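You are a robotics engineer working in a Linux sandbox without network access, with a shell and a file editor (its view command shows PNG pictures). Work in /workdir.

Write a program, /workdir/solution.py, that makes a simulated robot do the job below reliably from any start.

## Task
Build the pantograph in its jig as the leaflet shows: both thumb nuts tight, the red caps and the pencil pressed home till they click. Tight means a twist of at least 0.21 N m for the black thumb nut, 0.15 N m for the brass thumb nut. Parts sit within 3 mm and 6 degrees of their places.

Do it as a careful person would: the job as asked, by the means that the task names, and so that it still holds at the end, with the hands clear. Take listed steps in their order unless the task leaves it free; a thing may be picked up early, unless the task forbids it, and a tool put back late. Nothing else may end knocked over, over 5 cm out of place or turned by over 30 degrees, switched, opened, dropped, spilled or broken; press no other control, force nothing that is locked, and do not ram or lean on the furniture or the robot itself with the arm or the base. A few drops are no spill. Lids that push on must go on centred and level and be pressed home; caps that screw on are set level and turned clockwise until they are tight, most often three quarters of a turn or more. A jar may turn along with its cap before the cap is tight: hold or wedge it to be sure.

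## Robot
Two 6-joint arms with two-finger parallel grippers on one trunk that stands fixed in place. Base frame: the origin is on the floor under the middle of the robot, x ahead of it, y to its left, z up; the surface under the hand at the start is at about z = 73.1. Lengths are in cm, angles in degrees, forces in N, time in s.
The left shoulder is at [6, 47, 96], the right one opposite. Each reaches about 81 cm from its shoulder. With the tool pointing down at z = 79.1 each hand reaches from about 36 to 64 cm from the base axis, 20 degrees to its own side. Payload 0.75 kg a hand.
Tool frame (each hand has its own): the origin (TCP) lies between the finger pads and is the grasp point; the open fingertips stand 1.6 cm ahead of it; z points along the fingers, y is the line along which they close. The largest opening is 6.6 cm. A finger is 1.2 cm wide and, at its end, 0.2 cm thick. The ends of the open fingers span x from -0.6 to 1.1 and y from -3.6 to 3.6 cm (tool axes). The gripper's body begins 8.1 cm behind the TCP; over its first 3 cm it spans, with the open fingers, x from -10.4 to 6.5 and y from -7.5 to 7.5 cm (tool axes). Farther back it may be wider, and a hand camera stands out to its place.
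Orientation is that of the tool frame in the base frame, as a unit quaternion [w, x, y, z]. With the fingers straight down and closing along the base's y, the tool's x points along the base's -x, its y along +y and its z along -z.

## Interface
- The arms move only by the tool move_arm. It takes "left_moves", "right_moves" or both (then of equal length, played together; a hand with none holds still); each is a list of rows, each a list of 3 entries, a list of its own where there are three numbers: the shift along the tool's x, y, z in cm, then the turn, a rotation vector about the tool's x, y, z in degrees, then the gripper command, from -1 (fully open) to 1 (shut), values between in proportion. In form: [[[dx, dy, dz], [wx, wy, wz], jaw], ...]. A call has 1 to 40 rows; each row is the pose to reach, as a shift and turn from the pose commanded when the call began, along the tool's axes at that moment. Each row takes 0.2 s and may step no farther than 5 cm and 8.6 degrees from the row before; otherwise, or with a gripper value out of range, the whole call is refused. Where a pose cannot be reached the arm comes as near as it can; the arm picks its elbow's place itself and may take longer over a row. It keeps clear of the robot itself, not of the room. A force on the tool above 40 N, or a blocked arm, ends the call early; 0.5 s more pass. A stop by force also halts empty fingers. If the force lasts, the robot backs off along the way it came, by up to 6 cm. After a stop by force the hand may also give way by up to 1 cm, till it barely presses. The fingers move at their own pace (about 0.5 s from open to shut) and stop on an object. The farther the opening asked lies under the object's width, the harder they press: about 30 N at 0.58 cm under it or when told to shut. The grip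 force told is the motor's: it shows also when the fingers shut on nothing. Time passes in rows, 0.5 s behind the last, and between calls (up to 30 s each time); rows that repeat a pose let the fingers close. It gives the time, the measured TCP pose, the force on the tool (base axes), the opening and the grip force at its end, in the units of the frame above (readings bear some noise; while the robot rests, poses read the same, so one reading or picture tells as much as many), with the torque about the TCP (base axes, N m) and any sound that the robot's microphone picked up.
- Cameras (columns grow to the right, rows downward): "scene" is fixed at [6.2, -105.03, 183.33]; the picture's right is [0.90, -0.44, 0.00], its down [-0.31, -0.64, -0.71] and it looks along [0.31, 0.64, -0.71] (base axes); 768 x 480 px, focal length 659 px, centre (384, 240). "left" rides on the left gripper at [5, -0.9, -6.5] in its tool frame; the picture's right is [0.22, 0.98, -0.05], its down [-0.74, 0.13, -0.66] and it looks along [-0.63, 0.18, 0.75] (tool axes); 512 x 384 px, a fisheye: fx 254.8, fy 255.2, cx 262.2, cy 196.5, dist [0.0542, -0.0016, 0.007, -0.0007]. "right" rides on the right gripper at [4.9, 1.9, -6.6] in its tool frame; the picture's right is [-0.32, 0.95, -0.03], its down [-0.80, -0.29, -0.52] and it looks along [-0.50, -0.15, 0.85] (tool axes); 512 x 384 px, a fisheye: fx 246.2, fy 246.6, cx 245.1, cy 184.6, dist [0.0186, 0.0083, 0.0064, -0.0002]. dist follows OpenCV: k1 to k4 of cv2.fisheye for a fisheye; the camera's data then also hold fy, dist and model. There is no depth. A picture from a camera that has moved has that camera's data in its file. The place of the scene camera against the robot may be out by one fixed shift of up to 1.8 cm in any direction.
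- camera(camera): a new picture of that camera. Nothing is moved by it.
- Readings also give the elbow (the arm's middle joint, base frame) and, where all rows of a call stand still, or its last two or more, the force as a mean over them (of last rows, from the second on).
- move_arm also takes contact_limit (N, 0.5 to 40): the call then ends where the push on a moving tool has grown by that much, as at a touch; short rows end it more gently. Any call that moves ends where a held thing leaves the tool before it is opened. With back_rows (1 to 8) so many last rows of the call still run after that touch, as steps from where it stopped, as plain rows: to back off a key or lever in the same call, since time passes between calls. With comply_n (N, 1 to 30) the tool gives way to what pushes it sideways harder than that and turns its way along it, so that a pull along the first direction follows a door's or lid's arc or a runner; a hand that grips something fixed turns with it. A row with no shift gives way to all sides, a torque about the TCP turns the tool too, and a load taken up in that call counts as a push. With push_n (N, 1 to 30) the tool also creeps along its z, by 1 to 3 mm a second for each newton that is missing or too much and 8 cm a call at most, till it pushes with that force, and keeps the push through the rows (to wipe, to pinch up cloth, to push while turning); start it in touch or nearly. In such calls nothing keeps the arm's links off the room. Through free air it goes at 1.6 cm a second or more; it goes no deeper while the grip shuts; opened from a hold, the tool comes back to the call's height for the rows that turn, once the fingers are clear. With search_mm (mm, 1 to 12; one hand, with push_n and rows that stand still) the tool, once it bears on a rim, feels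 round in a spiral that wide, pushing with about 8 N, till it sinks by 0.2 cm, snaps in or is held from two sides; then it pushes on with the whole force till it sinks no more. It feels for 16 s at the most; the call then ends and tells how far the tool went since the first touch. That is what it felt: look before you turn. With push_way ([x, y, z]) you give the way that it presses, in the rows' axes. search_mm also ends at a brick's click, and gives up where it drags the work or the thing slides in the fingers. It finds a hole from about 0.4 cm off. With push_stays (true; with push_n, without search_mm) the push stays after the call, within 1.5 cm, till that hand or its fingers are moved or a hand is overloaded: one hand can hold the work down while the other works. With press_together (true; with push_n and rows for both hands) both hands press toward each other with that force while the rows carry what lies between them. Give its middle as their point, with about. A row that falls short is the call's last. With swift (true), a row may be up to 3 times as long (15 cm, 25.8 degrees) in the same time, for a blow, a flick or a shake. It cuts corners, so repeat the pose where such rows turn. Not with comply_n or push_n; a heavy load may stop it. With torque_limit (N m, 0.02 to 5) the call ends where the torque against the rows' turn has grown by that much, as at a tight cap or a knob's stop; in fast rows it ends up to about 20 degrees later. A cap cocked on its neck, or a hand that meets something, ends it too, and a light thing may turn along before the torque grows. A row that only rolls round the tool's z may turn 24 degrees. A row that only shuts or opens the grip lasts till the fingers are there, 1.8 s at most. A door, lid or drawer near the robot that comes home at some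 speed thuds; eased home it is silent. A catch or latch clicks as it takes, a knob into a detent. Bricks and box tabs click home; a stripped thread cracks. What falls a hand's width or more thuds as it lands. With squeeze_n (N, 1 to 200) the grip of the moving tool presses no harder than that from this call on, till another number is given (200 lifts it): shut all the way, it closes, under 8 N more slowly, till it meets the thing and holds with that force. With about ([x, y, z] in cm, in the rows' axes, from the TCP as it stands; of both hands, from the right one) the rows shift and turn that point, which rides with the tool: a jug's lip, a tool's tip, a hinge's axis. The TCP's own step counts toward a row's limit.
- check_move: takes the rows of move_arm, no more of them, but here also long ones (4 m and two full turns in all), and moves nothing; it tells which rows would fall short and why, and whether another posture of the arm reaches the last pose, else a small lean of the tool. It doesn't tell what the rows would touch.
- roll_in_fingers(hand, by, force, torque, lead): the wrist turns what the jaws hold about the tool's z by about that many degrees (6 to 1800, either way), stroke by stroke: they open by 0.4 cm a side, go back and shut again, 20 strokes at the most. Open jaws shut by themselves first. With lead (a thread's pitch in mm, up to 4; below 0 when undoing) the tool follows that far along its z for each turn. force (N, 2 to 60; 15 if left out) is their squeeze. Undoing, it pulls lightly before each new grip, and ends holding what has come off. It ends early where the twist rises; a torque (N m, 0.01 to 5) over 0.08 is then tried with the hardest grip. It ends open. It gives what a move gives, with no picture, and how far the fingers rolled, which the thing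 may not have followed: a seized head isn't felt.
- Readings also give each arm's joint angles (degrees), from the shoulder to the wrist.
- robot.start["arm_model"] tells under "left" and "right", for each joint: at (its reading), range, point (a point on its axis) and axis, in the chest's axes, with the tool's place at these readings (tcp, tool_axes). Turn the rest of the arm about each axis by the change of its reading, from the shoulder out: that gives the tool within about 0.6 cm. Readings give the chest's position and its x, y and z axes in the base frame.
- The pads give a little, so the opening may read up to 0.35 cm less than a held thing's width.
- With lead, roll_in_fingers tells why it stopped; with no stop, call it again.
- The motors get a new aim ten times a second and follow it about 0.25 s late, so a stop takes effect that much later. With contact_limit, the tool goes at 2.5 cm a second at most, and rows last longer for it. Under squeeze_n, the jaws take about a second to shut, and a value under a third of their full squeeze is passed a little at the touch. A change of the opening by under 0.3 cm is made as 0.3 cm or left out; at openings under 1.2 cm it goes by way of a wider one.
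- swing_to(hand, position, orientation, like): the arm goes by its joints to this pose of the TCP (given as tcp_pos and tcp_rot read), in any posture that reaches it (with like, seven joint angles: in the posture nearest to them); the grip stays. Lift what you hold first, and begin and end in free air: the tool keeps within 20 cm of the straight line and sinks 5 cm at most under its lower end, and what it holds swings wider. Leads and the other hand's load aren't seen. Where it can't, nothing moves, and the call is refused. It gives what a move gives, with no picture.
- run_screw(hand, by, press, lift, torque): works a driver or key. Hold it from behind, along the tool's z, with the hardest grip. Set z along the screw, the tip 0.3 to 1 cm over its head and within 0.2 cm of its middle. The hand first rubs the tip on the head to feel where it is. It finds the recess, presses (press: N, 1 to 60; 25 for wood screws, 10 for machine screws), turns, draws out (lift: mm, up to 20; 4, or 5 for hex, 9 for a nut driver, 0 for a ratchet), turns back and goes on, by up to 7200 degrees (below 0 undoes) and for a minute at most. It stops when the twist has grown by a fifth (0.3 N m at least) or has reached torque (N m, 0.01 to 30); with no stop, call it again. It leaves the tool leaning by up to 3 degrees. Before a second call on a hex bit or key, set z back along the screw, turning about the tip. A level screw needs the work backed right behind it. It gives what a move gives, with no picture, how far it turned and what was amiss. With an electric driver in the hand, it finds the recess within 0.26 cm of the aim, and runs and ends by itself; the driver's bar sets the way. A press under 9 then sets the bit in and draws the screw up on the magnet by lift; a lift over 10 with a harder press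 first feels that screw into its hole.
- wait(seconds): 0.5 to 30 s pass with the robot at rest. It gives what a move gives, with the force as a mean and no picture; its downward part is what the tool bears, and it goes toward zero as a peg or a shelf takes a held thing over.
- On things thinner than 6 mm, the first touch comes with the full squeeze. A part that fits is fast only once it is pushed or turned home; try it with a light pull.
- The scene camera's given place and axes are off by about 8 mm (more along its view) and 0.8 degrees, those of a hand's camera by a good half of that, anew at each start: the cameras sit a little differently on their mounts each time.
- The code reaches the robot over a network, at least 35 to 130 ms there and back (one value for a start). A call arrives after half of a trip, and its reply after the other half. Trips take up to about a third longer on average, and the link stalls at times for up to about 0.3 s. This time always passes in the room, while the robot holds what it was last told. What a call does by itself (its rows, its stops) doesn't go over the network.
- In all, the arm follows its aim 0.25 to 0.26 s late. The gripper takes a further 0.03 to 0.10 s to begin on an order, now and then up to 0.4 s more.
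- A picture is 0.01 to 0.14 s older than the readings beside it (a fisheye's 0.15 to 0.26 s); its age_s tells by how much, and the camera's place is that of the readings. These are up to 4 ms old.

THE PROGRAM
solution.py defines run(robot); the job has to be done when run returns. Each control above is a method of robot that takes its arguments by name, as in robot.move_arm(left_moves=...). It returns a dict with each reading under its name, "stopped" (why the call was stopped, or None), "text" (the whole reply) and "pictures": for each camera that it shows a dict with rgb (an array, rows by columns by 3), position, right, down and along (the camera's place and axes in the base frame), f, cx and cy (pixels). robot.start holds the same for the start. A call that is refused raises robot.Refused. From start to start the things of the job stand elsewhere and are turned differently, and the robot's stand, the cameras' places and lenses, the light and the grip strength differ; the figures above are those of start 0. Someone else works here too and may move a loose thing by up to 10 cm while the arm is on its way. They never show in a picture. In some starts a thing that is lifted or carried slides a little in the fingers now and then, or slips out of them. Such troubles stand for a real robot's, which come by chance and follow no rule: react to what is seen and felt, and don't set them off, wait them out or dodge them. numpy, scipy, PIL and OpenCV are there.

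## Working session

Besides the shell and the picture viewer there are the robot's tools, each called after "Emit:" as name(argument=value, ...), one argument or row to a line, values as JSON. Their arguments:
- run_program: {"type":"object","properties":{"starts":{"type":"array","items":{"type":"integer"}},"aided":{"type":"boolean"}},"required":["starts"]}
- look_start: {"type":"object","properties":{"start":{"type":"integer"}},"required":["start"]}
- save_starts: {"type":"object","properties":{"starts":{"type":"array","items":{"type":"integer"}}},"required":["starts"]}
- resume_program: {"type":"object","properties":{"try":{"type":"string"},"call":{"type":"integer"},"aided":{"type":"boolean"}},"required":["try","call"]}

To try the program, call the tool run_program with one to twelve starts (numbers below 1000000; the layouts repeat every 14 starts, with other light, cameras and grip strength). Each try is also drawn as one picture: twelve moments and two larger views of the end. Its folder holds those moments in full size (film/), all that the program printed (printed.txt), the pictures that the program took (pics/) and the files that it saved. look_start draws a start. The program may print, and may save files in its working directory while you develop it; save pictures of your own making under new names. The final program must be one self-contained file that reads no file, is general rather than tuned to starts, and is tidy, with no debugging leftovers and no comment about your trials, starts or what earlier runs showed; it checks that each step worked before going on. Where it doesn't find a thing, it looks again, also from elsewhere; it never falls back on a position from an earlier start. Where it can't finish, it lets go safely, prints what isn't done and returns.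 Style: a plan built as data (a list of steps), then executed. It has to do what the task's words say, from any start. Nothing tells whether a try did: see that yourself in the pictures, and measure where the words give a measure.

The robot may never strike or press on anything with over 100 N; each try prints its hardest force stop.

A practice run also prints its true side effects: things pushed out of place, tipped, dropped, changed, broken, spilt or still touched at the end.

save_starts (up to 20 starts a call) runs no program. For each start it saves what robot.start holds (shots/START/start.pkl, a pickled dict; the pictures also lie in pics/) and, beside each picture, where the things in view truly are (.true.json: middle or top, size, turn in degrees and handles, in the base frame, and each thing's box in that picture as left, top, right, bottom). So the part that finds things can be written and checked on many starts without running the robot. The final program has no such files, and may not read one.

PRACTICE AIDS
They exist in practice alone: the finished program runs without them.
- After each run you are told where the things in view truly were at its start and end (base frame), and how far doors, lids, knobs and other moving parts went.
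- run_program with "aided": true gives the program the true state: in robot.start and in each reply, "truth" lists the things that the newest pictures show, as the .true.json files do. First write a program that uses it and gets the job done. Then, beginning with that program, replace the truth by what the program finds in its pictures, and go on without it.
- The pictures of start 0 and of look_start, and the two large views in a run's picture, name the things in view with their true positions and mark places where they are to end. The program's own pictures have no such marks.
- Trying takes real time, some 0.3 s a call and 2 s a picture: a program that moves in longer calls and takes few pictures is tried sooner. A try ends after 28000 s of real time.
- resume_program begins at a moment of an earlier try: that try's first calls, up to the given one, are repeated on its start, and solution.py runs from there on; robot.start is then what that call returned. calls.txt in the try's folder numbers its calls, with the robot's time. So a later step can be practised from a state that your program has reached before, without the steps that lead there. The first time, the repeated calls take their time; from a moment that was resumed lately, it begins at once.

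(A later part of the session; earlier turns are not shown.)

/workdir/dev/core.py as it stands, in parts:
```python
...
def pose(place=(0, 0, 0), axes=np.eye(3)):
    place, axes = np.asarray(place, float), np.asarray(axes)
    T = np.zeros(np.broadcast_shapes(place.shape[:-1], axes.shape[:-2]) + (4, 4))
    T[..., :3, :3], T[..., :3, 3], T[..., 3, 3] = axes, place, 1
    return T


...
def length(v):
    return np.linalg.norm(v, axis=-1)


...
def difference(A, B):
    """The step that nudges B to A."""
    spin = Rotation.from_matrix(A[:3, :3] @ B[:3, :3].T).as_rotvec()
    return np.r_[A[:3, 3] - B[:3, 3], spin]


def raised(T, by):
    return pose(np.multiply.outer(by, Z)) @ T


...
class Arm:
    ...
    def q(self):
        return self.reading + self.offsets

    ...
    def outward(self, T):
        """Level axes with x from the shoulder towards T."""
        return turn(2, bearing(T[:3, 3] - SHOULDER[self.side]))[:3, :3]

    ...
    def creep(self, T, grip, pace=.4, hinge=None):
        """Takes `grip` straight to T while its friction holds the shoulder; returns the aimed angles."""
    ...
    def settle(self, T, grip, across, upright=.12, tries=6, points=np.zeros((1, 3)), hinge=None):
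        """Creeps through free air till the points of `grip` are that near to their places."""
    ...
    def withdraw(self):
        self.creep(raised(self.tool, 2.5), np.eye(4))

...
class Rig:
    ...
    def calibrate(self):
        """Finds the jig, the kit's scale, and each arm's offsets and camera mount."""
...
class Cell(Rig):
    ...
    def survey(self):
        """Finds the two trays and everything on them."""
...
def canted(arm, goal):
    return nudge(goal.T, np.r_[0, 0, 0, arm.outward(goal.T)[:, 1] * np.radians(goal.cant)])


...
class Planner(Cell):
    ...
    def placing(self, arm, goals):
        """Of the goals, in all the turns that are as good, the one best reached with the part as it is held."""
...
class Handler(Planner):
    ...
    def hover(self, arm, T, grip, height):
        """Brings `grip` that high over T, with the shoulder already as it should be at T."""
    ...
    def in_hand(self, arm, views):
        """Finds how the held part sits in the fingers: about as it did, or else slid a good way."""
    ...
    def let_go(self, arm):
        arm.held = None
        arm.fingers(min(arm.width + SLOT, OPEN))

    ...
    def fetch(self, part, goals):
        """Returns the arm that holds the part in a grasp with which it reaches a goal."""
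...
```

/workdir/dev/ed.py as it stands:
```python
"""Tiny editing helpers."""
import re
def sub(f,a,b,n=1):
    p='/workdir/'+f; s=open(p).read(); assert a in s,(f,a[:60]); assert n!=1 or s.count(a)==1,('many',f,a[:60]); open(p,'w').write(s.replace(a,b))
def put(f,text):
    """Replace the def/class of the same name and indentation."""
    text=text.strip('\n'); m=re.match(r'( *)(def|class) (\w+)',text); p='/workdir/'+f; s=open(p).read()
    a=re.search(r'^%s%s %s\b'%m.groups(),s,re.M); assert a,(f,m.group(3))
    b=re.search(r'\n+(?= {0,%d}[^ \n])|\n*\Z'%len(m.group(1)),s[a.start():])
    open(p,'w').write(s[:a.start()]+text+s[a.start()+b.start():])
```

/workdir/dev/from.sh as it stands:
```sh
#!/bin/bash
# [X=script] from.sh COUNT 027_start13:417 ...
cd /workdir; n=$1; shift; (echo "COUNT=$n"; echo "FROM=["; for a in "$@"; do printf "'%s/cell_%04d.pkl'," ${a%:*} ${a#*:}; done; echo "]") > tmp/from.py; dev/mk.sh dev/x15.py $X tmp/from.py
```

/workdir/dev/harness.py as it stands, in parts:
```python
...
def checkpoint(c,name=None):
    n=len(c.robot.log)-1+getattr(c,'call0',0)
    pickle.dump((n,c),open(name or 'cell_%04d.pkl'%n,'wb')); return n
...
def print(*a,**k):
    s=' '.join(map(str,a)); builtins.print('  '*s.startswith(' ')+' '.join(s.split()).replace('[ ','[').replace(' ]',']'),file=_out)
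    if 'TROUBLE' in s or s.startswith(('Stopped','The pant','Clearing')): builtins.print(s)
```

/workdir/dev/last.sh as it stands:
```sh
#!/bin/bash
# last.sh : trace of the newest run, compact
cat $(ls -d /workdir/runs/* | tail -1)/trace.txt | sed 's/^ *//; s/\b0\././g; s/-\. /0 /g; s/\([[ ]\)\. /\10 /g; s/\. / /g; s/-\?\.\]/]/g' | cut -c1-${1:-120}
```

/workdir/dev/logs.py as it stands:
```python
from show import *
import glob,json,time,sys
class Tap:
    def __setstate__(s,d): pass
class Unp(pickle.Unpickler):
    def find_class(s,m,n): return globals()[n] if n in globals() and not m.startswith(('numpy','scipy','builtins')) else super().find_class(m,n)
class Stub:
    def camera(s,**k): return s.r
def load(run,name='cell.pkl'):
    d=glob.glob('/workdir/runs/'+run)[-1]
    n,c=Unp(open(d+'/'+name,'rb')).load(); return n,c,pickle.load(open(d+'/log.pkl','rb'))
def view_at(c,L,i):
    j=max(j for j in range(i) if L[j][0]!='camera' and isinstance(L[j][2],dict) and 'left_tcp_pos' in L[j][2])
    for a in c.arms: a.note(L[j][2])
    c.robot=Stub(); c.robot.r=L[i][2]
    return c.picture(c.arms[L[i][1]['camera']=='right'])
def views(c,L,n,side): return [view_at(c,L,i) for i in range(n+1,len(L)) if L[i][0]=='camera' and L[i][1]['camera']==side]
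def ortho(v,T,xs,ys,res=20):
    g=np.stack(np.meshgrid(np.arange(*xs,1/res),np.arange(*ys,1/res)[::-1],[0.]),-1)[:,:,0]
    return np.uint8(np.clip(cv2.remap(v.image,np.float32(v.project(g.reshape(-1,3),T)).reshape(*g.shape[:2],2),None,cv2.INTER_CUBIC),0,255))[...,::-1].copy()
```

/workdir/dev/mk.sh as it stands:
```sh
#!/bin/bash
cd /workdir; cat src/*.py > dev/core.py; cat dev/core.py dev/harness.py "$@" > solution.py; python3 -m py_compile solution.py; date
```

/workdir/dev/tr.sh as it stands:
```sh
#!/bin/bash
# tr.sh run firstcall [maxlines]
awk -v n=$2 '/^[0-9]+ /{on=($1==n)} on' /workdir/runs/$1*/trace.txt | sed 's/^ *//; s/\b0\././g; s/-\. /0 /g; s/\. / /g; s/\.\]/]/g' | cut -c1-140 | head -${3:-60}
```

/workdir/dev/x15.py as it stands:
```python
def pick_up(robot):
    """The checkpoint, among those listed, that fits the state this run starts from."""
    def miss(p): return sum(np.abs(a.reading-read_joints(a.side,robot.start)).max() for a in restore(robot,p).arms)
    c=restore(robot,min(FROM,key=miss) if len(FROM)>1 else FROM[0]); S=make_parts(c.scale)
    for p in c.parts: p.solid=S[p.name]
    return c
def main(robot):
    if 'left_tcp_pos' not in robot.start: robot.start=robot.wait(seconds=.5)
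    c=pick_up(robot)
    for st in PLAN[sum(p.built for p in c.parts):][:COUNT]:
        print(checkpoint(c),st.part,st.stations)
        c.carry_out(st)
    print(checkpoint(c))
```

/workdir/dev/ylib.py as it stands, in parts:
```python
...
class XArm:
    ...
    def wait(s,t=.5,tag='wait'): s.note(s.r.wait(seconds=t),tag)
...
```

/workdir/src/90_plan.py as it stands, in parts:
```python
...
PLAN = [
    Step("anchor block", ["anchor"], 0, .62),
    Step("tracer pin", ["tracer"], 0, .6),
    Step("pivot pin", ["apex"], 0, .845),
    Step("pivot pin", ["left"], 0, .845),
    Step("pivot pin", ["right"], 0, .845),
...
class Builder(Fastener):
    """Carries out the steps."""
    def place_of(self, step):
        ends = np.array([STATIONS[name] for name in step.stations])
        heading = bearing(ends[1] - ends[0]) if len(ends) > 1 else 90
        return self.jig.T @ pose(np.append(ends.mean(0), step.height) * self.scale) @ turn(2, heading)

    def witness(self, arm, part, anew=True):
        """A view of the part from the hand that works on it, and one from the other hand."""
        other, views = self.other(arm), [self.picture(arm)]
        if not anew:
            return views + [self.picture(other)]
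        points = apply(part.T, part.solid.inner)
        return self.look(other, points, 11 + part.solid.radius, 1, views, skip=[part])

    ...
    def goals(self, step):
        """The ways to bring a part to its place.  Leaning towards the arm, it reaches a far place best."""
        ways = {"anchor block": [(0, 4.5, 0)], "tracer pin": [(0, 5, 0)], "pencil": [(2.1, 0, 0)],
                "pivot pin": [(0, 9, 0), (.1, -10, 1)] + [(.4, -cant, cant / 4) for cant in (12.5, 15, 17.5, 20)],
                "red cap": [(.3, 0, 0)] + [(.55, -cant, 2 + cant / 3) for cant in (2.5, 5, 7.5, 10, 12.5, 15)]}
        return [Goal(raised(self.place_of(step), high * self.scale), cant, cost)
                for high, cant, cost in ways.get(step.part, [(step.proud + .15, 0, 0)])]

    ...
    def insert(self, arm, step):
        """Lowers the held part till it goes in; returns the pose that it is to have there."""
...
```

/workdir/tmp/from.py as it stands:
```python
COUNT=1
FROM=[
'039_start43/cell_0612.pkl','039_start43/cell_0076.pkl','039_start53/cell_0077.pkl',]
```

```bash
cd /workdir && sed -i 's/"anchor block": \[(0, 4.5, 0)\]/"anchor block": [(.3, 4.5, 0)]/' src/90_plan.py; dev/from.sh 1 039_start43:612 039_start43:76 039_start53:77; cd dev; python3 t4.py 0, 039_start42 039_start43 039_start45 039_start46 039_start48 039_start49 039_start50 039_start51 039_start52 039_start53 039_start54 039_start55 | grep -v "==" | cut -c18-
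```

```text
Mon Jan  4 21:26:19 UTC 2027
 r lean 45 tip [-0.3 1. ] q [ 62. 128.] ->[ 66. 46. 44. 48. -72.] cant 4.5 t0.3
 r lean 1 tip [-0. 0.9] q [99. 54.] ->[ 55. 63. -0. 62. -30.] cant 0 l lean 0 tip [0. 0.9] q [63. 30.] ->[51. 69. -0. 65. 55.] cant 4.5 t0.6
 r lean 1 tip [0. 0.8] q [63. 8.] ->[55. 63. -0. 63. 0.] cant 0 l lean 0 tip [-0. 0.8] q [ 63. -30.] ->[42. 87. -0. 56. 50.] cant 4.5 t0.6
 r lean 40 tip [0.2 2. ] q [ 70. -66.] ->[ 61. 52. -25. 37. 40.] cant 4.5 t0.3
 r lean 15 tip [-0.1 0.9] q [53. 72.] ->[ 47. 81. 12. 41. -41.] cant 0 l lean 0 tip [0. 0.9] q [63. 30.] ->[50. 68. -0. 66. 53.] cant 4.5 t0.6
 r lean 45 tip [-0.3 1. ] q [78. 99.] ->[ 70. 39. 41. 49. -66.] cant 4.5 t0.3
 r lean 30 tip [0. 0.8] q [73. 4.] ->[41. 98. -1. 12. 1.] cant 0 l lean 0 tip [-0. 0.8] q [ 63. -30.] ->[52. 66. 0. 67. 51.] cant 4.5 t0.5
 r lean 45 tip [0.3 0.9] q [56. 26.] ->[ 69. 44. 45. 49. 107.] cant 4.5 t0.3
 r lean 35 tip [-0. 1.] q [49. 33.] ->[ 41. 102. -5. 3. 5.] cant 0 l lean 0 tip [-0. 0.9] q [ 63. -30.] ->[52. 65. -0. 67. 43.] cant 4.5 t0.6
 r lean 5 tip [-0. 0.8] q [ 84. -74.] ->[ 58. 56. -3. 71. -28.] cant 0 l lean 0 tip [0. 0.8] q [63. 30.] ->[56. 58. -0. 71. 54.] cant 4.5 t0.6
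 r lean 35 tip [-0. 1.] q [70. 76.] ->[ 39. 102. -3. 4. 4.] cant 0 l lean 0 tip [-0. 0.9] q [ 63. -30.] ->[47. 74. 0. 64. 39.] cant 4.5 t0.7
 r lean 26 tip [0.2 0.9] q [ 81. -42.] ->[42. 93. -1. 20. 1.] cant 0 l lean 0 tip [-0. 0.8] q [63. 59.] ->[53. 62. 0. 69. 54.] cant 4.5 t0.7
```

Emit:
resume_program(
  try="039_start43",
  call=612,
)

```text
start 43: the program ran to its end; ended at 1702 s after 303 calls; force stops 0; side effects: none; picture: runs/042_start43/film.png
truly, at the start (base frame, cm): anchor block middle [46.1, -28.7, 74.2], turned 151.0 degrees; tracer pin middle [48.4, -41.8, 74.5], turned 29.0 degrees; pivot pin middle [34.2, -36.0, 74.6], turned 84.0 degrees; pivot pin middle [35.1, -41.1, 74.6], turned 103.0 degrees; pivot pin middle [37.5, -46.1, 74.6], turned -9.0 degrees; anchor bar middle [64.6, 43.0, 73.7], turned 163.0 degrees; pencil bar middle [63.4, 38.4, 74.5], turned 163.0 degrees; short bar middle [55.2, 36.4, 73.7], turned -10.0 degrees; short bar middle [53.9, 31.3, 73.7], turned 159.0 degrees; black thumb nut middle [50.0, -35.9, 73.5], turned -115.0 degrees; brass thumb nut middle [45.3, -38.4, 73.5], turned -116.0 degrees; pivot cap middle [35.2, -32.9, 73.4], turned 64.0 degrees; pivot cap middle [40.7, -40.7, 73.4], turned 116.0 degrees; pivot cap middle [44.3, -45.0, 73.4], turned -172.0 degrees; green pencil middle [54.3, -38.2, 77.6], turned -149.0 degrees; parts board middle [43.3, -37.4, 74.7], turned -59.0 degrees
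truly, at the end (base frame, cm): anchor block middle [46.4, 16.5, 74.5], turned -91.0 degrees; tracer pin middle [45.8, -1.9, 74.8], turned 88.0 degrees; pivot pin middle [57.1, 6.9, 74.9], turned 51.0 degrees; anchor bar middle [57.1, 6.9, 74.8], turned -42.0 degrees; pencil bar middle [56.3, -11.5, 76.2], turned -143.0 degrees; short bar middle [51.4, 2.5, 75.4], turned -143.0 degrees; short bar middle [51.1, -6.6, 74.8], turned 138.0 degrees; black thumb nut middle [49.9, -35.9, 73.5], turned -115.0 degrees; brass thumb nut middle [45.8, -1.9, 76.5], turned -107.0 degrees; pivot cap middle [67.7, -2.7, 76.5], turned 134.0 degrees; pivot cap middle [57.1, 6.9, 76.5], turned 47.0 degrees; pivot cap middle [56.4, -11.5, 76.5], turned -139.0 degrees; green pencil middle [54.2, -38.2, 77.6], turned -148.0 degrees; parts board middle [43.2, -37.4, 74.7], turned -59.0 degrees; leaflet middle [81.8, -2.0, 85.2], turned -89.0 degrees; parts board middle [63.3, 36.1, 72.7], turned -107.0 degrees
```

```bash
cd /workdir; dev/last.sh | cut -c1-110
```

```text
612 brass thumb nut ['tracer']
picked right w 2.55/2.60 m .83 lean 9 [.07 .03 .52] [.09 .03 .49]
grip [-.03 -.02 .03 .05 -.65 -.07] m .75 [48.2 56.5 49.8 -.2 66.1 -.1] 0
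settled [-.14 -.05 .76] [0 .8 ] [-8 -1 -2]
pecked [.03 .06 .02] [-.1 -.3 .1] [13 0 -1]
pecked [.12 -.02 -.08] [-.2 -.9 ] [12 1 6]
seated True .74 155 [.05 .04 .11 -.25 -.46 2.62]
stroke 17 [-.31 -.12 .19] [57.4 50.9 55.8] 3.5 [-1 0 9] -.00
stroke 16 [-.35 -.06 .48] [57 51 52.7] 3.1 [0 2 11] -.01
stroke 16 [-.29 -.09 .41] [57 51.2 49.6] 2.9 [-1 1 12] .01
stroke 15 [-.15 -.07 .53] [56.8 51.3 48.3] 3.1 [7 10 15] -.00
stroke 15 [-.13 -.08 .42] [56.5 52.2 47.8] 3.5 [6 8 14] .01
stroke 15 [-.12 -.11 .27] [56.4 52.8 47.2] 3.7 [10 14 14] -.00
stroke 13 [-.22 -.11 .39] [56.1 53 41] 2.9 [2 2 12] .01
stroke 13 [-.33 -.12 .33] [56.1 53 43.5] 2.9 [7 12 14] .01
stroke 14 [-.21 -.12 .39] [55.7 53.9 44.2] 3.6 [2 6 12] -.03
stroke 12 [-.26 -.13 .13] [55.6 54.5 40.1] 3.4 [7 11 13] -.03
stroke 17 [-.26 -.06 .47] [57.6 49.8 54.8] 2.8 [6 9 13] .05
stroke 16 [-.25 -.1 .04] [57.3 51.3 53] 3.4 [4 8 11] -.03
stroke 16 [-.3 -.12 .06] [57.2 51.5 51] 3.2 [8 13 13] .03
stroke 15 [-.28 -.12 -.02] [56.5 53 50.3] 3.8 [8 12 12] -.05
stroke 15 [-.19 -.09 .43] [56.3 52.6 48.5] 3.6 [4 6 11] -.00
stroke 13 [-.29 -.13 .11] [56 53.9 42.9] 3.3 [3 6 13] -.01
stroke 12 [-.15 -.1 .2] [55.7 54.1 38.8] 3.4 [2 4 11] .02
stroke 16 [-.35 -.1 -.04] [57.5 51.1 48.7] 2.6 [0 2 12] -.01
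stroke 15 [-.17 -.08 .17] [57.4 50.8 47.8] 2.7 [-3 -3 13] -.02
stroke 15 [-.16 -.11 .15] [57.1 51.4 46.1] 2.7 [1 2 10] -.03
stroke 15 [-.22 -.11 .25] [56.9 51.7 45.3] 2.7 [-4 -4 11] .02
stroke 14 [-.21 -.14 -.02] [56.5 53.1 46.8] 3.4 [7 11 12] -.02
stroke 13 [-.14 -.07 .15] [56.4 53 40.7] 3.1 [8 13 15] -.02
stroke 13 [-.32 -.15 .05] [56.3 53.3 43.1] 3.0 [-5 -4 11] -.03
stroke 12 [-.15 -.08 .06] [56.2 53.5 38.5] 3.0 [7 11 14] .01
stroke 13 [-.32 -.18 -.12] [56 54.2 41.2] 3.3 [0 2 11] -.03
stroke 12 [-.15 -.12 -.08] [55.8 54.5 36.8] 3.3 [7 12 12] .02
stroke 17 [-.32 -.08 -.28] [58 50.7 55.3] 3.3 [6 10 9] -.02
stroke 16 [-.2 -.11 -.1] [57.6 51 52.3] 3.1 [2 3 8] -.04
stroke 16 [-.21 -.11 -.29] [57.4 51.9 49.7] 3.3 [4 6 12] .01
[288] move_arm: stopped in row 3 (right hand): the torque grew by the amount asked; the commanded pose is now 
twist .07 w 2.49
twist .12 w 2.49
twist .16 w 2.49
twist .20 w 2.49
twist .17 w 2.49
twist .22 w 2.49
twist .25 w 2.49
twist .29 w 2.49
stroke 15 [-.08 -.11 .01] [56.9 51.9 -22.2] 1.2 [6 6 8] .29
seated True .84 163 [0 -.02 .08 .25 -.41 -1.7]
915
cpu 4 calls 303
```

```bash
cd /workdir; for s in 43:157 52:115 48:157 54:124; do dev/tr.sh 039_start${s%:*} ${s#*:} 14 | grep -v "^settled" | cut -c1-100; done; python3 - <<'E'
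import json,glob
print(open(glob.glob('/workdir/shots/2/pics/*right*.true.json')[0]).read()[:700])
E
```

```text
157 pivot pin ['apex']
picked right w .51/.61 m .75 lean 44 [.11 -.3 3.03] [.11 -.27 2.98]
grip [.03 .09 -.07 .12 .41 1.22] m .71 [35.1 69.4 36.9 .3 21.8 -.6] -10
landed [-.02 -.08 -.44] [.2 -.3 -.3] [12 1 -3]
swept [-.11 .04 -.09] [.1 1.1 -.1] [-3  -2]
sunk [.35 -.2 .03] [-.2 -2.5 -.4] [14 1 1]
grip [-.04 .02 .01 .61 -.86 .37] m .70 [35.4 68.3 41.8 -1.4 16.4 1] -12.5
landed [.32 -.32 -.03] [-.2 -3.2 -.2] [12 -1 ]
swept [.03 .24 .21] [.1 .2 .1] [-8 0 1]
sunk [.18 .28 -.31] [.1 -5.7 -.1] [18 3 -3]
seated True .74 106 [-.01 -.02 .08 .16 -.02 -.52]
115 pivot pin ['apex']
picked right w .48/.62 m .74 lean 44 [.04 -.28 3] [.04 -.29 2.99]
grip [.1 -.06 .01 .57 .64 -.21] m .63 [34.6 69.7 37.5 -.7 21.4 .4] -10
landed [.25 -.05 -.03] [.1 .1 -.2] [13 0 ]
swept [-.17 .04 -.2] [-.1 2.4 -] [-6 -1 -2]
sunk [.21 -.02 -.12] [.2 -.6 -.1] [13  3]
grip [ .02 -.09 .03 1.36 .46] m .68 [34.5 69.4 38.1 .7 20.7 -.6] -10
landed [.09 .01 -.27] [-.1 .6 -.2] [10 0 -1]
swept [-.19 -.01 -.4] [.1 2.3 -.2] [10  -3]
sunk [.02 -.01 -.6] [-.1 -.1 -.2] [2 0 ]
seated True .66 115 [.02 .03 .1 .03 .05 -.23]
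157 pivot pin ['apex']
picked right w .49/.61 m .71 lean 45 [-.01 -.19 2.3] [.09 -.27 2.36]
grip [.1 -.06 -.03 -.25 1.51 .85] m .67 [34.3 70.1 37.5 5.6 22.7 -4.4] -10
landed [.21 .03 -.05] [-.1 .4 -.1] [13 -1 1]
swept [-.09 -.02 -.31] [.1 1.8 .1] [14 -1 -4]
sunk [-.02 0 -.61] [-.1 -.2 -.2] [13 -1 -2]
seated True .61 95 [0 .03 .09 .15 .02 -.01]
124 pivot pin ['apex']
picked right w .51/.62 m .72 lean 40 [-.41 .35 2.1] [-.44 .4 1.98]
grip [.01 .01 -.02 .21 -.25 .53] m .67 [36.3 69.3 35.6 -1.4 28.8 1] -10
landed [.17 -.02 -.17] [.3 .7 -.5] [9 -1 3]
swept [-.07 .02 -.19] [0 1.8 -.2] [-2  -2]
sunk [.07 -.02 -.66] [.1 .3 -.1] [10 1 2]
seated True .63 113 [-.01 .01 .11 .54  -.68]
{"time_s": 0.0, "things": [{"name": "anchor block", "centre": [72.4, -33.1, 74.6], "size": [4.3, 3.1, 2.9], "yaw": -126.0, "tilt": 0, "foot_top_z": [73.1, 76.0], "box": [262, 245, 289, 266]}, {"name": "tracer pin", "centre": [64.0, -43.3, 74.8], "size": [1.4, 1.4, 3.3], "yaw": 71.0, "tilt": 0, "foot_top_z": [73.2, 76.5], "box": [211, 231, 219, 243]}, {"name": "pivot pin", "centre": [58.9, -31.7, 74.9], "size": [1.3, 1.3, 3.5], "yaw": 148.0, "tilt": 0, "foot_top_z": [73.1, 76.6], "box": [268, 193, 276, 208]}, {"name": "pivot pin", "centre": [56.5, -32.9, 74.9], "size": [1.3, 1.3, 3.5], "yaw": 11.0, "tilt": 0, "foot_top_z": [73.1, 76.6], "box": [258, 182, 267, 197]}, {"name": "pivot pin", "cen
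```

```bash
cd /workdir && python3 - <<'E'
import sys; sys.path.insert(0,'dev')
from ed import *
P='src/90_plan.py'
sub(P,'''[(0, 9, 0), (.1, -10, 1)] + [(.4, -cant, cant / 4) for cant in (12.5, 15, 17.5, 20)],''',
'''[(0, 9, 0), (.1, -10, 1), (.4, -12.5, 3)]
                + [(.8, -cant, cant / 2) for cant in np.arange(15, 38, 2.5)],''')
E
cat > dev/x21.py <<'E'
def tell(c,name,G,word=''):
    for a in c.arms:
        c.robot.camera(camera=a.side)
        for t in c.robot.truth:
            if t['name']==name and length(np.array(t['centre'])-G[:3,3])<5:
                print('  TRUE',word,(np.array(t['centre'])-G[:3,3]),'tilt',t['tilt'],t['foot_top_z']); return
def main(robot):
    c=Builder(robot); c.calibrate(); c.survey(); print(checkpoint(c))
    st=PLAN[2]; G=c.place_of(st)
    p=min([p for p in c.parts if p.name==st.part],key=lambda p:length(p.middle-G[:3,3]))
    arm=c.fetch(p,c.goals(st))
    for look in range(3):
        goal=c.placing(arm,c.goals(st)); mouth=raised(canted(arm,goal),G[2,3]+st.entry*c.scale-goal.T[2,3])
        c.hover(arm,canted(arm,goal),arm.grip,(mouth-goal.T)[2,3]+1.2); before=arm.grip
        seen=c.in_hand(arm,c.witness(arm,p,anew=look==0))
        print('  grip',seen,difference(arm.grip,before)*[1,1,1,57,57,57],arm.q.round(1),goal.cant)
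        if length(difference(arm.grip,before)[3:])<.04: break
    print(checkpoint(c))
    spot=pose(arm.outward(mouth)@(.08,0,0))@mouth
    arm.settle(raised(spot,.6),arm.grip,.12,.2); c.st(arm,mouth,'settled')
    for d in (.1,-.15,-.3):
        arm.creep(raised(spot,d),arm.grip,pace=.1); c.st(arm,mouth,'landed')
    tell(c,p.name,G,'held'); c.let_go(arm); tell(c,p.name,G,'free'); arm.withdraw(); robot.wait(seconds=20); tell(c,p.name,G,'later')
    print(checkpoint(c))
E
dev/mk.sh dev/x21.py; cd dev; python3 t4.py 2, 034_start19
```

```text
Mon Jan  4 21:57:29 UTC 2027
== 034_start19
pivot pin apex r lean 40 tip [0.1 3. ] q [ 99. 126.] ->[70. 44. -1. 5. 1.] cant -20.0 t0.3
```

Emit:
run_program(
  starts=[2,16,5,19],
  aided=true,
)

```text
start 2: the program ran to its end; ended at 308 s after 110 calls; force stops 0; side effects: none; picture: runs/043_start2/film.png
truly, at the start (base frame, cm): anchor block middle [72.4, -33.1, 74.6], turned -126.0 degrees; tracer pin middle [64.0, -43.3, 74.8], turned 71.0 degrees; pivot pin middle [58.9, -31.7, 74.9], turned 148.0 degrees; pivot pin middle [56.5, -32.9, 74.9], turned 11.0 degrees; pivot pin middle [54.4, -37.7, 74.9], turned -144.0 degrees; anchor bar middle [37.9, 40.2, 74.3], turned 179.0 degrees; pencil bar middle [39.0, 33.6, 75.0], turned -171.0 degrees; short bar middle [34.3, 28.6, 74.3], turned 15.0 degrees; short bar middle [36.4, 24.0, 74.3], turned -161.0 degrees; black thumb nut middle [69.0, -41.1, 73.9], turned -176.0 degrees; brass thumb nut middle [66.1, -38.1, 73.9], turned -10.0 degrees; pivot cap middle [62.3, -32.7, 73.8], turned -97.0 degrees; pivot cap middle [58.9, -35.9, 73.8], turned -167.0 degrees; pivot cap middle [57.3, -41.3, 73.8], turned -101.0 degrees; green pencil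 middle [70.0, -45.6, 77.7], turned 159.0 degrees; parts board middle [64.3, -37.1, 75.0], turned -111.0 degrees
truly, at the end (base frame, cm): anchor block middle [72.4, -33.1, 74.6], turned -126.0 degrees; tracer pin middle [64.0, -43.3, 74.8], turned 71.0 degrees; pivot pin middle [66.8, 1.7, 75.3], turned -156.0 degrees; pivot pin middle [56.5, -32.9, 74.9], turned 11.0 degrees; pivot pin middle [54.4, -37.7, 74.9], turned -144.0 degrees; anchor bar middle [37.9, 40.2, 74.3], turned 179.0 degrees; pencil bar middle [39.0, 33.6, 75.0], turned -171.0 degrees; short bar middle [34.3, 28.6, 74.3], turned 15.0 degrees; short bar middle [36.4, 24.0, 74.3], turned -161.0 degrees; black thumb nut middle [69.0, -41.1, 73.9], turned -176.0 degrees; brass thumb nut middle [66.1, -38.1, 73.9], turned -10.0 degrees; pivot cap middle [62.3, -32.7, 73.8], turned -97.0 degrees; pivot cap middle [58.9, -35.9, 73.8], turned -167.0 degrees; pivot cap middle [57.3, -41.3, 73.8], turned -101.0 degrees; green pencil middle [70.0, -45.6, 77.7], turned 159.0 degrees; leaflet middle [83.9, 7.0, 86.2], turned -84.0 degrees

start 16: the program ran to its end; ended at 325 s after 114 calls; force stops 0; side effects: none; picture: runs/043_start16/film.png
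truly, at the start (base frame, cm): anchor block middle [72.4, -33.2, 74.6], turned -126.0 degrees; tracer pin middle [64.0, -43.3, 74.8], turned 71.0 degrees; pivot pin middle [58.9, -31.7, 74.9], turned 148.0 degrees; pivot pin middle [56.5, -32.9, 74.9], turned 11.0 degrees; pivot pin middle [54.3, -37.8, 74.9], turned -144.0 degrees; anchor bar middle [37.9, 40.2, 74.3], turned 179.0 degrees; pencil bar middle [39.0, 33.6, 75.0], turned -171.0 degrees; short bar middle [34.3, 28.6, 74.3], turned 15.0 degrees; short bar middle [36.5, 24.0, 74.3], turned -161.0 degrees; black thumb nut middle [69.0, -41.1, 73.9], turned -176.0 degrees; brass thumb nut middle [66.0, -38.1, 73.9], turned -10.0 degrees; pivot cap middle [62.3, -32.7, 73.8], turned -97.0 degrees; pivot cap middle [58.9, -36.0, 73.8], turned -167.0 degrees; pivot cap middle [57.2, -41.3, 73.8], turned -101.0 degrees; green pencil middle [70.0, -45.6, 77.7], turned 159.0 degrees; large compass middle [44.5, -100.1, 74.5], turned -64.0 degrees
truly, at the end (base frame, cm): anchor block middle [72.4, -33.2, 74.6], turned -126.0 degrees; tracer pin middle [64.0, -43.3, 74.8], turned 71.0 degrees; pivot pin middle [66.8, 1.7, 75.2], turned -172.0 degrees; pivot pin middle [56.5, -32.9, 74.9], turned 11.0 degrees; pivot pin middle [54.3, -37.8, 74.9], turned -144.0 degrees; anchor bar middle [37.9, 40.2, 74.3], turned 179.0 degrees; pencil bar middle [39.0, 33.6, 75.0], turned -171.0 degrees; short bar middle [34.3, 28.6, 74.3], turned 15.0 degrees; short bar middle [36.5, 24.0, 74.3], turned -161.0 degrees; black thumb nut middle [69.0, -41.1, 73.9], turned -176.0 degrees; brass thumb nut middle [66.0, -38.1, 73.9], turned -10.0 degrees; pivot cap middle [62.3, -32.7, 73.8], turned -97.0 degrees; pivot cap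 middle [58.9, -36.0, 73.8], turned -167.0 degrees; pivot cap middle [57.2, -41.3, 73.8], turned -101.0 degrees; green pencil middle [70.0, -45.6, 77.7], turned 159.0 degrees; leaflet middle [83.9, 6.9, 86.2], turned -84.0 degrees

start 5: the program ran to its end; ended at 301 s after 98 calls; force stops 0; side effects: none; picture: runs/043_start5/film.png
truly, at the start (base frame, cm): anchor block middle [63.4, -32.1, 74.6], turned 23.0 degrees; tracer pin middle [57.6, -41.7, 74.9], turned 0.0 degrees; pivot pin middle [46.9, -28.0, 74.9], turned -27.0 degrees; pivot pin middle [48.9, -34.7, 74.9], turned 133.0 degrees; pivot pin middle [48.4, -40.5, 74.9], turned -147.0 degrees; anchor bar middle [46.7, 41.0, 74.2], turned 21.0 degrees; pencil bar middle [46.4, 36.6, 74.9], turned -160.0 degrees; short bar middle [42.2, 28.9, 74.2], turned -160.0 degrees; short bar middle [43.3, 23.6, 74.2], turned -149.0 degrees; black thumb nut middle [63.5, -38.7, 73.9], turned -85.0 degrees; brass thumb nut middle [56.6, -38.3, 73.9], turned 110.0 degrees; pivot cap middle [51.4, -27.9, 73.8], turned 17.0 degrees; pivot cap middle [52.8, -33.6, 73.8], turned -42.0 degrees; pivot cap middle [52.9, -42.0, 73.8], turned 163.0 degrees; green pencil middle [64.2, -42.1, 77.8], turned 177.0 degrees; parts board middle [56.0, -35.6, 75.0], turned -93.0 degrees
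truly, at the end (base frame, cm): anchor block middle [63.3, -32.1, 74.6], turned 23.0 degrees; tracer pin middle [57.6, -41.7, 74.9], turned 0.0 degrees; pivot pin middle [66.5, -0.8, 75.4], turned -81.0 degrees; pivot pin middle [48.9, -34.7, 74.9], turned 133.0 degrees; pivot pin middle [48.4, -40.5, 74.9], turned -147.0 degrees; anchor bar middle [46.7, 41.0, 74.2], turned 21.0 degrees; pencil bar middle [46.4, 36.6, 74.9], turned -160.0 degrees; short bar middle [42.2, 28.9, 74.2], turned -160.0 degrees; short bar middle [43.3, 23.6, 74.2], turned -149.0 degrees; black thumb nut middle [63.5, -38.7, 73.9], turned -85.0 degrees; brass thumb nut middle [56.6, -38.3, 73.9], turned 110.0 degrees; pivot cap middle [51.4, -27.9, 73.8], turned 17.0 degrees; pivot cap middle [52.8, -33.6, 73.8], turned -42.0 degrees; pivot cap middle [52.8, -42.0, 73.8], turned 163.0 degrees; green pencil middle [64.2, -42.1, 77.8], turned 177.0 degrees; leaflet middle [82.1, 7.0, 86.4], turned -86.0 degrees

start 19: the program ran to its end; ended at 303 s after 98 calls; force stops 0; side effects: the hand isn't clear of pg pin0; picture: runs/043_start19/film.png
truly, at the start (base frame, cm): anchor block middle [63.4, -32.1, 74.6], turned 23.0 degrees; tracer pin middle [57.6, -41.7, 74.9], turned 0.0 degrees; pivot pin middle [46.9, -28.0, 74.9], turned -27.0 degrees; pivot pin middle [48.9, -34.7, 74.9], turned 133.0 degrees; pivot pin middle [48.4, -40.5, 74.9], turned -147.0 degrees; anchor bar middle [46.7, 41.0, 74.2], turned 21.0 degrees; pencil bar middle [46.4, 36.6, 74.9], turned -160.0 degrees; short bar middle [42.2, 28.9, 74.2], turned -160.0 degrees; short bar middle [43.3, 23.6, 74.2], turned -149.0 degrees; black thumb nut middle [63.5, -38.7, 73.9], turned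 -85.0 degrees; brass thumb nut middle [56.6, -38.3, 73.9], turned 110.0 degrees; pivot cap middle [51.4, -27.9, 73.8], turned 17.0 degrees; pivot cap middle [52.8, -33.6, 73.8], turned -42.0 degrees; pivot cap middle [52.9, -42.0, 73.8], turned 163.0 degrees; green pencil middle [64.2, -42.1, 77.8], turned 177.0 degrees; parts board middle [56.0, -35.6, 75.0], turned -93.0 degrees
truly, at the end (base frame, cm): anchor block middle [63.4, -32.1, 74.6], turned 23.0 degrees; tracer pin middle [57.6, -41.7, 74.9], turned 0.0 degrees; pivot pin middle [66.4, -0.7, 75.5], turned -22.0 degrees; pivot pin middle [48.9, -34.7, 74.9], turned 133.0 degrees; pivot pin middle [48.4, -40.5, 74.9], turned -147.0 degrees; anchor bar middle [46.7, 41.0, 74.2], turned 21.0 degrees; pencil bar middle [46.4, 36.6, 74.9], turned -160.0 degrees; short bar middle [42.2, 28.9, 74.2], turned -160.0 degrees; short bar middle [43.3, 23.6, 74.2], turned -149.0 degrees; black thumb nut middle [63.5, -38.7, 73.9], turned -85.0 degrees; brass thumb nut middle [56.6, -38.3, 73.9], turned 110.0 degrees; pivot cap middle [51.4, -27.9, 73.8], turned 17.0 degrees; pivot cap middle [52.8, -33.6, 73.8], turned -42.0 degrees; pivot cap middle [52.9, -42.0, 73.8], turned 163.0 degrees; green pencil middle [64.2, -42.1, 77.8], turned 177.0 degrees; leaflet middle [82.1, 7.0, 86.4], turned -86.0 degrees
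```

```bash
cd /workdir; for d in runs/043*; do echo $d; sed 's/^ *//; s/\b0\././g' $d/trace.txt | cut -c1-130; done
```

```text
runs/043_start16
77
picked right w .45/.57 m .72 lean 0 [.02 .01 1.57] [-. -. 1.61]
picked left w .45/.57 m .67 lean 25 [.01 -.12 2.88] [.01 -.08 2.85]
grip True [-.01 -.06 -.09 .88 .13 -.27] [-37.1 69.7 40.5 1.3 14.3 -.8] -35.0
103
settled [.1 -.02 .77] [-.2 1. -.5] [12. -3. -4.]
landed [.08 -.06 .85] [-.6 -1.7 -1.1] [7. -3. -2.]
landed [-.23 -.14 .14] [-.8 -2.8 -1.5] [11. -4. -2.]
landed [-.32 -.15 -.13] [-.8 -2.8 -1.3] [15. -4. -3.]
TRUE held [-.95 1.38 2.07] tilt 46 [73.7, 77.4]
TRUE free [-.85 1.28 1.77] tilt 58 [73.5, 76.8]
TRUE later [-.85 1.28 1.77] tilt 58 [73.5, 76.8]
114
cpu 26 calls 114
runs/043_start19
77
picked right w .45/.58 m .75 lean 30 [.18 .11 2.81] [.16 .11 2.78]
grip True [.01 -.02 .06 .07 -.37 -.24] [37.1 69.4 40.5 .3 15.2 -.5] -30.0
87
settled [.11 -.03 .63] [-.1 2.4 -.1] [-8. 1. -1.]
landed [.04 -. .06] [-.2 .9 -.] [13. . -3.]
landed [.11 .02 -.06] [-.3 -.7 .1] [12. -. -2.]
landed [.18 .07 -.15] [.1 -2.3 -.1] [14. -3. -2.]
TRUE held [-.85 -.19 2.06] tilt 33 [73.5, 77.5]
TRUE free [-.85 -.19 2.06] tilt 33 [73.4, 77.5]
TRUE later [-.85 -.19 2.06] tilt 33 [73.4, 77.5]
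98
cpu 28 calls 98
runs/043_start2
76
picked right w .45/.57 m .70 lean 5 [.04 .01 1.59] [.07 .03 1.61]
picked left w .45/.57 m .57 lean 25 [-.01 -.05 2.85] [-.01 -.08 2.85]
grip True [.05 -. -.05 -.34 .49 .2] [-37.1 70. 40.3 .4 14.7 -.1] -37.5
100
settled [. -.07 .61] [.1 4.7 -.] [10. -. -2.]
landed [.06 .06 .28] [.2 1.2 .2] [10. -. -2.]
landed [.02 -.04 .11] [.3 -2.4 .1] [11. . -3.]
landed [-.11 -.05 -.1] [.3 -2.5 .1] [16. -2. -4.]
TRUE held [-.98 1.36 2.13] tilt 46 [73.6, 77.3]
TRUE free [-.88 1.26 1.93] tilt 49 [73.4, 77.1]
TRUE later [-.88 1.26 1.93] tilt 49 [73.4, 77.1]
110
cpu 21 calls 110
runs/043_start5
76
picked right w .49/.58 m .71 lean 40 [.14 .18 2.73] [-.01 .25 2.82]
grip True [.02 -.08 -.07 -.76 .02 .91] [37.1 69.4 42.1 3.7 11.4 -1.9] -25.0
86
settled [.11 -.04 .72] [-.6 2.9 -1.2] [11. -3. -3.]
landed [.06 .04 .37] [-.6 -1.8 -1.3] [10. -1. -2.]
landed [.04 -.07 .34] [-.4 -1.8 -1.] [9. 3. -2.]
landed [-.14 -.05 .03] [-.3 -1.4 -.8] [7. 2. -1.]
TRUE held [-.83 -.3 2.28] tilt 29 [73.8, 77.8]
TRUE free [-.73 -.3 1.88] tilt 37 [73.4, 77.4]
TRUE later [-.73 -.3 1.88] tilt 37 [73.4, 77.4]
98
cpu 27 calls 98
```

```bash
cd /workdir && wc -l src/* && ls dev runs | head -150
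```

```text
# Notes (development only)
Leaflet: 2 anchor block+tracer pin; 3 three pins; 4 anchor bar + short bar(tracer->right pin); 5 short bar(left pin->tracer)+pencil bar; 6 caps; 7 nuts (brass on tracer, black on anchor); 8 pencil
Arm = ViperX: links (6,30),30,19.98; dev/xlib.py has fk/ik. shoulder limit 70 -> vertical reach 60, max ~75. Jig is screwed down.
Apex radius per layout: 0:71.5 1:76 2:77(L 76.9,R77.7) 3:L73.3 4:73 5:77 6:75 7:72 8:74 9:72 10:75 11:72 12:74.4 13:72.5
Overhead posture is BLOCKED (arm near body at q1<-93.5): not usable. Far apex ideas: tilted pin insertion, fingertip grips, press via held nut.
   23 src/00_head.py
  132 src/10_geometry.py
  261 src/20_solids.py
  267 src/30_vision.py
  232 src/40_arm.py
  134 src/50_rig.py
  336 src/60_cell.py
  100 src/70_planner.py
  108 src/80_handling.py
  127 src/85_fasten.py
  222 src/90_plan.py
 1942 total
dev:
calls.py
caps.py
col1.py
core.py
crops.py
data.py
dims.json
ed.py
fing1.py
fit1.pkl
fit1.py
fit2.pkl
fit2.py
fit3.pkl
fit3.py
fit3b.py
from.sh
harness.py
jigpos.py
kin1.pkl
kin1.py
kin2.pkl
kin2.py
kin3.py
kp.py
lag.py
last.sh
logs.py
mk.sh
models.py
mont.py
nuts.py
over.py
palm1.py
palm2.py
pecks.py
plot.py
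press.py
rack1.py
shape.py
show.py
sn.py
sum.py
t1.py
t2.py
t3.py
t4.py
t5.py
t6.py
t7.py
t8.py
t9.py
tr.sh
util.py
vis.py
x10.py
x11.py
x12.py
x13.py
x14.py
x15.py
x16.py
x17.py
x18.py
x2.py
x20.py
x21.py
x3.py
x4.py
x5.py
x6.py
x7.py
x8.py
x9.py
xlib.py
ylib.py

runs:
002_start1
003_start0
005_start0
006_start0
007_start5
008_start5
009_start18
009_start25
009_start6
010_start25
011_start25
012_start25
013_start25
014_start25
015_start25
016_start25
017_start0
017_start1
018_start10
018_start12
018_start2
018_start3
018_start4
018_start5
018_start7
018_start8
019_start7
020_start7
021_start7
022_start3
022_start4
022_start7
023_start3
023_start4
023_start7
024_start3
024_start4
024_start7
025_start0
025_start1
025_start11
025_start13
025_start6
025_start9
026_start13
027_start13
028_start13
029_start13
030_start13
031_start13
032_start13
033_start13
034_start14
034_start15
034_start19
034_start23
034_start26
034_start27
035_start27
036_start27
037_start28
037_start29
037_start31
037_start32
037_start34
037_start35
037_start36
037_start38
037_start39
037_start40
038_start39
```

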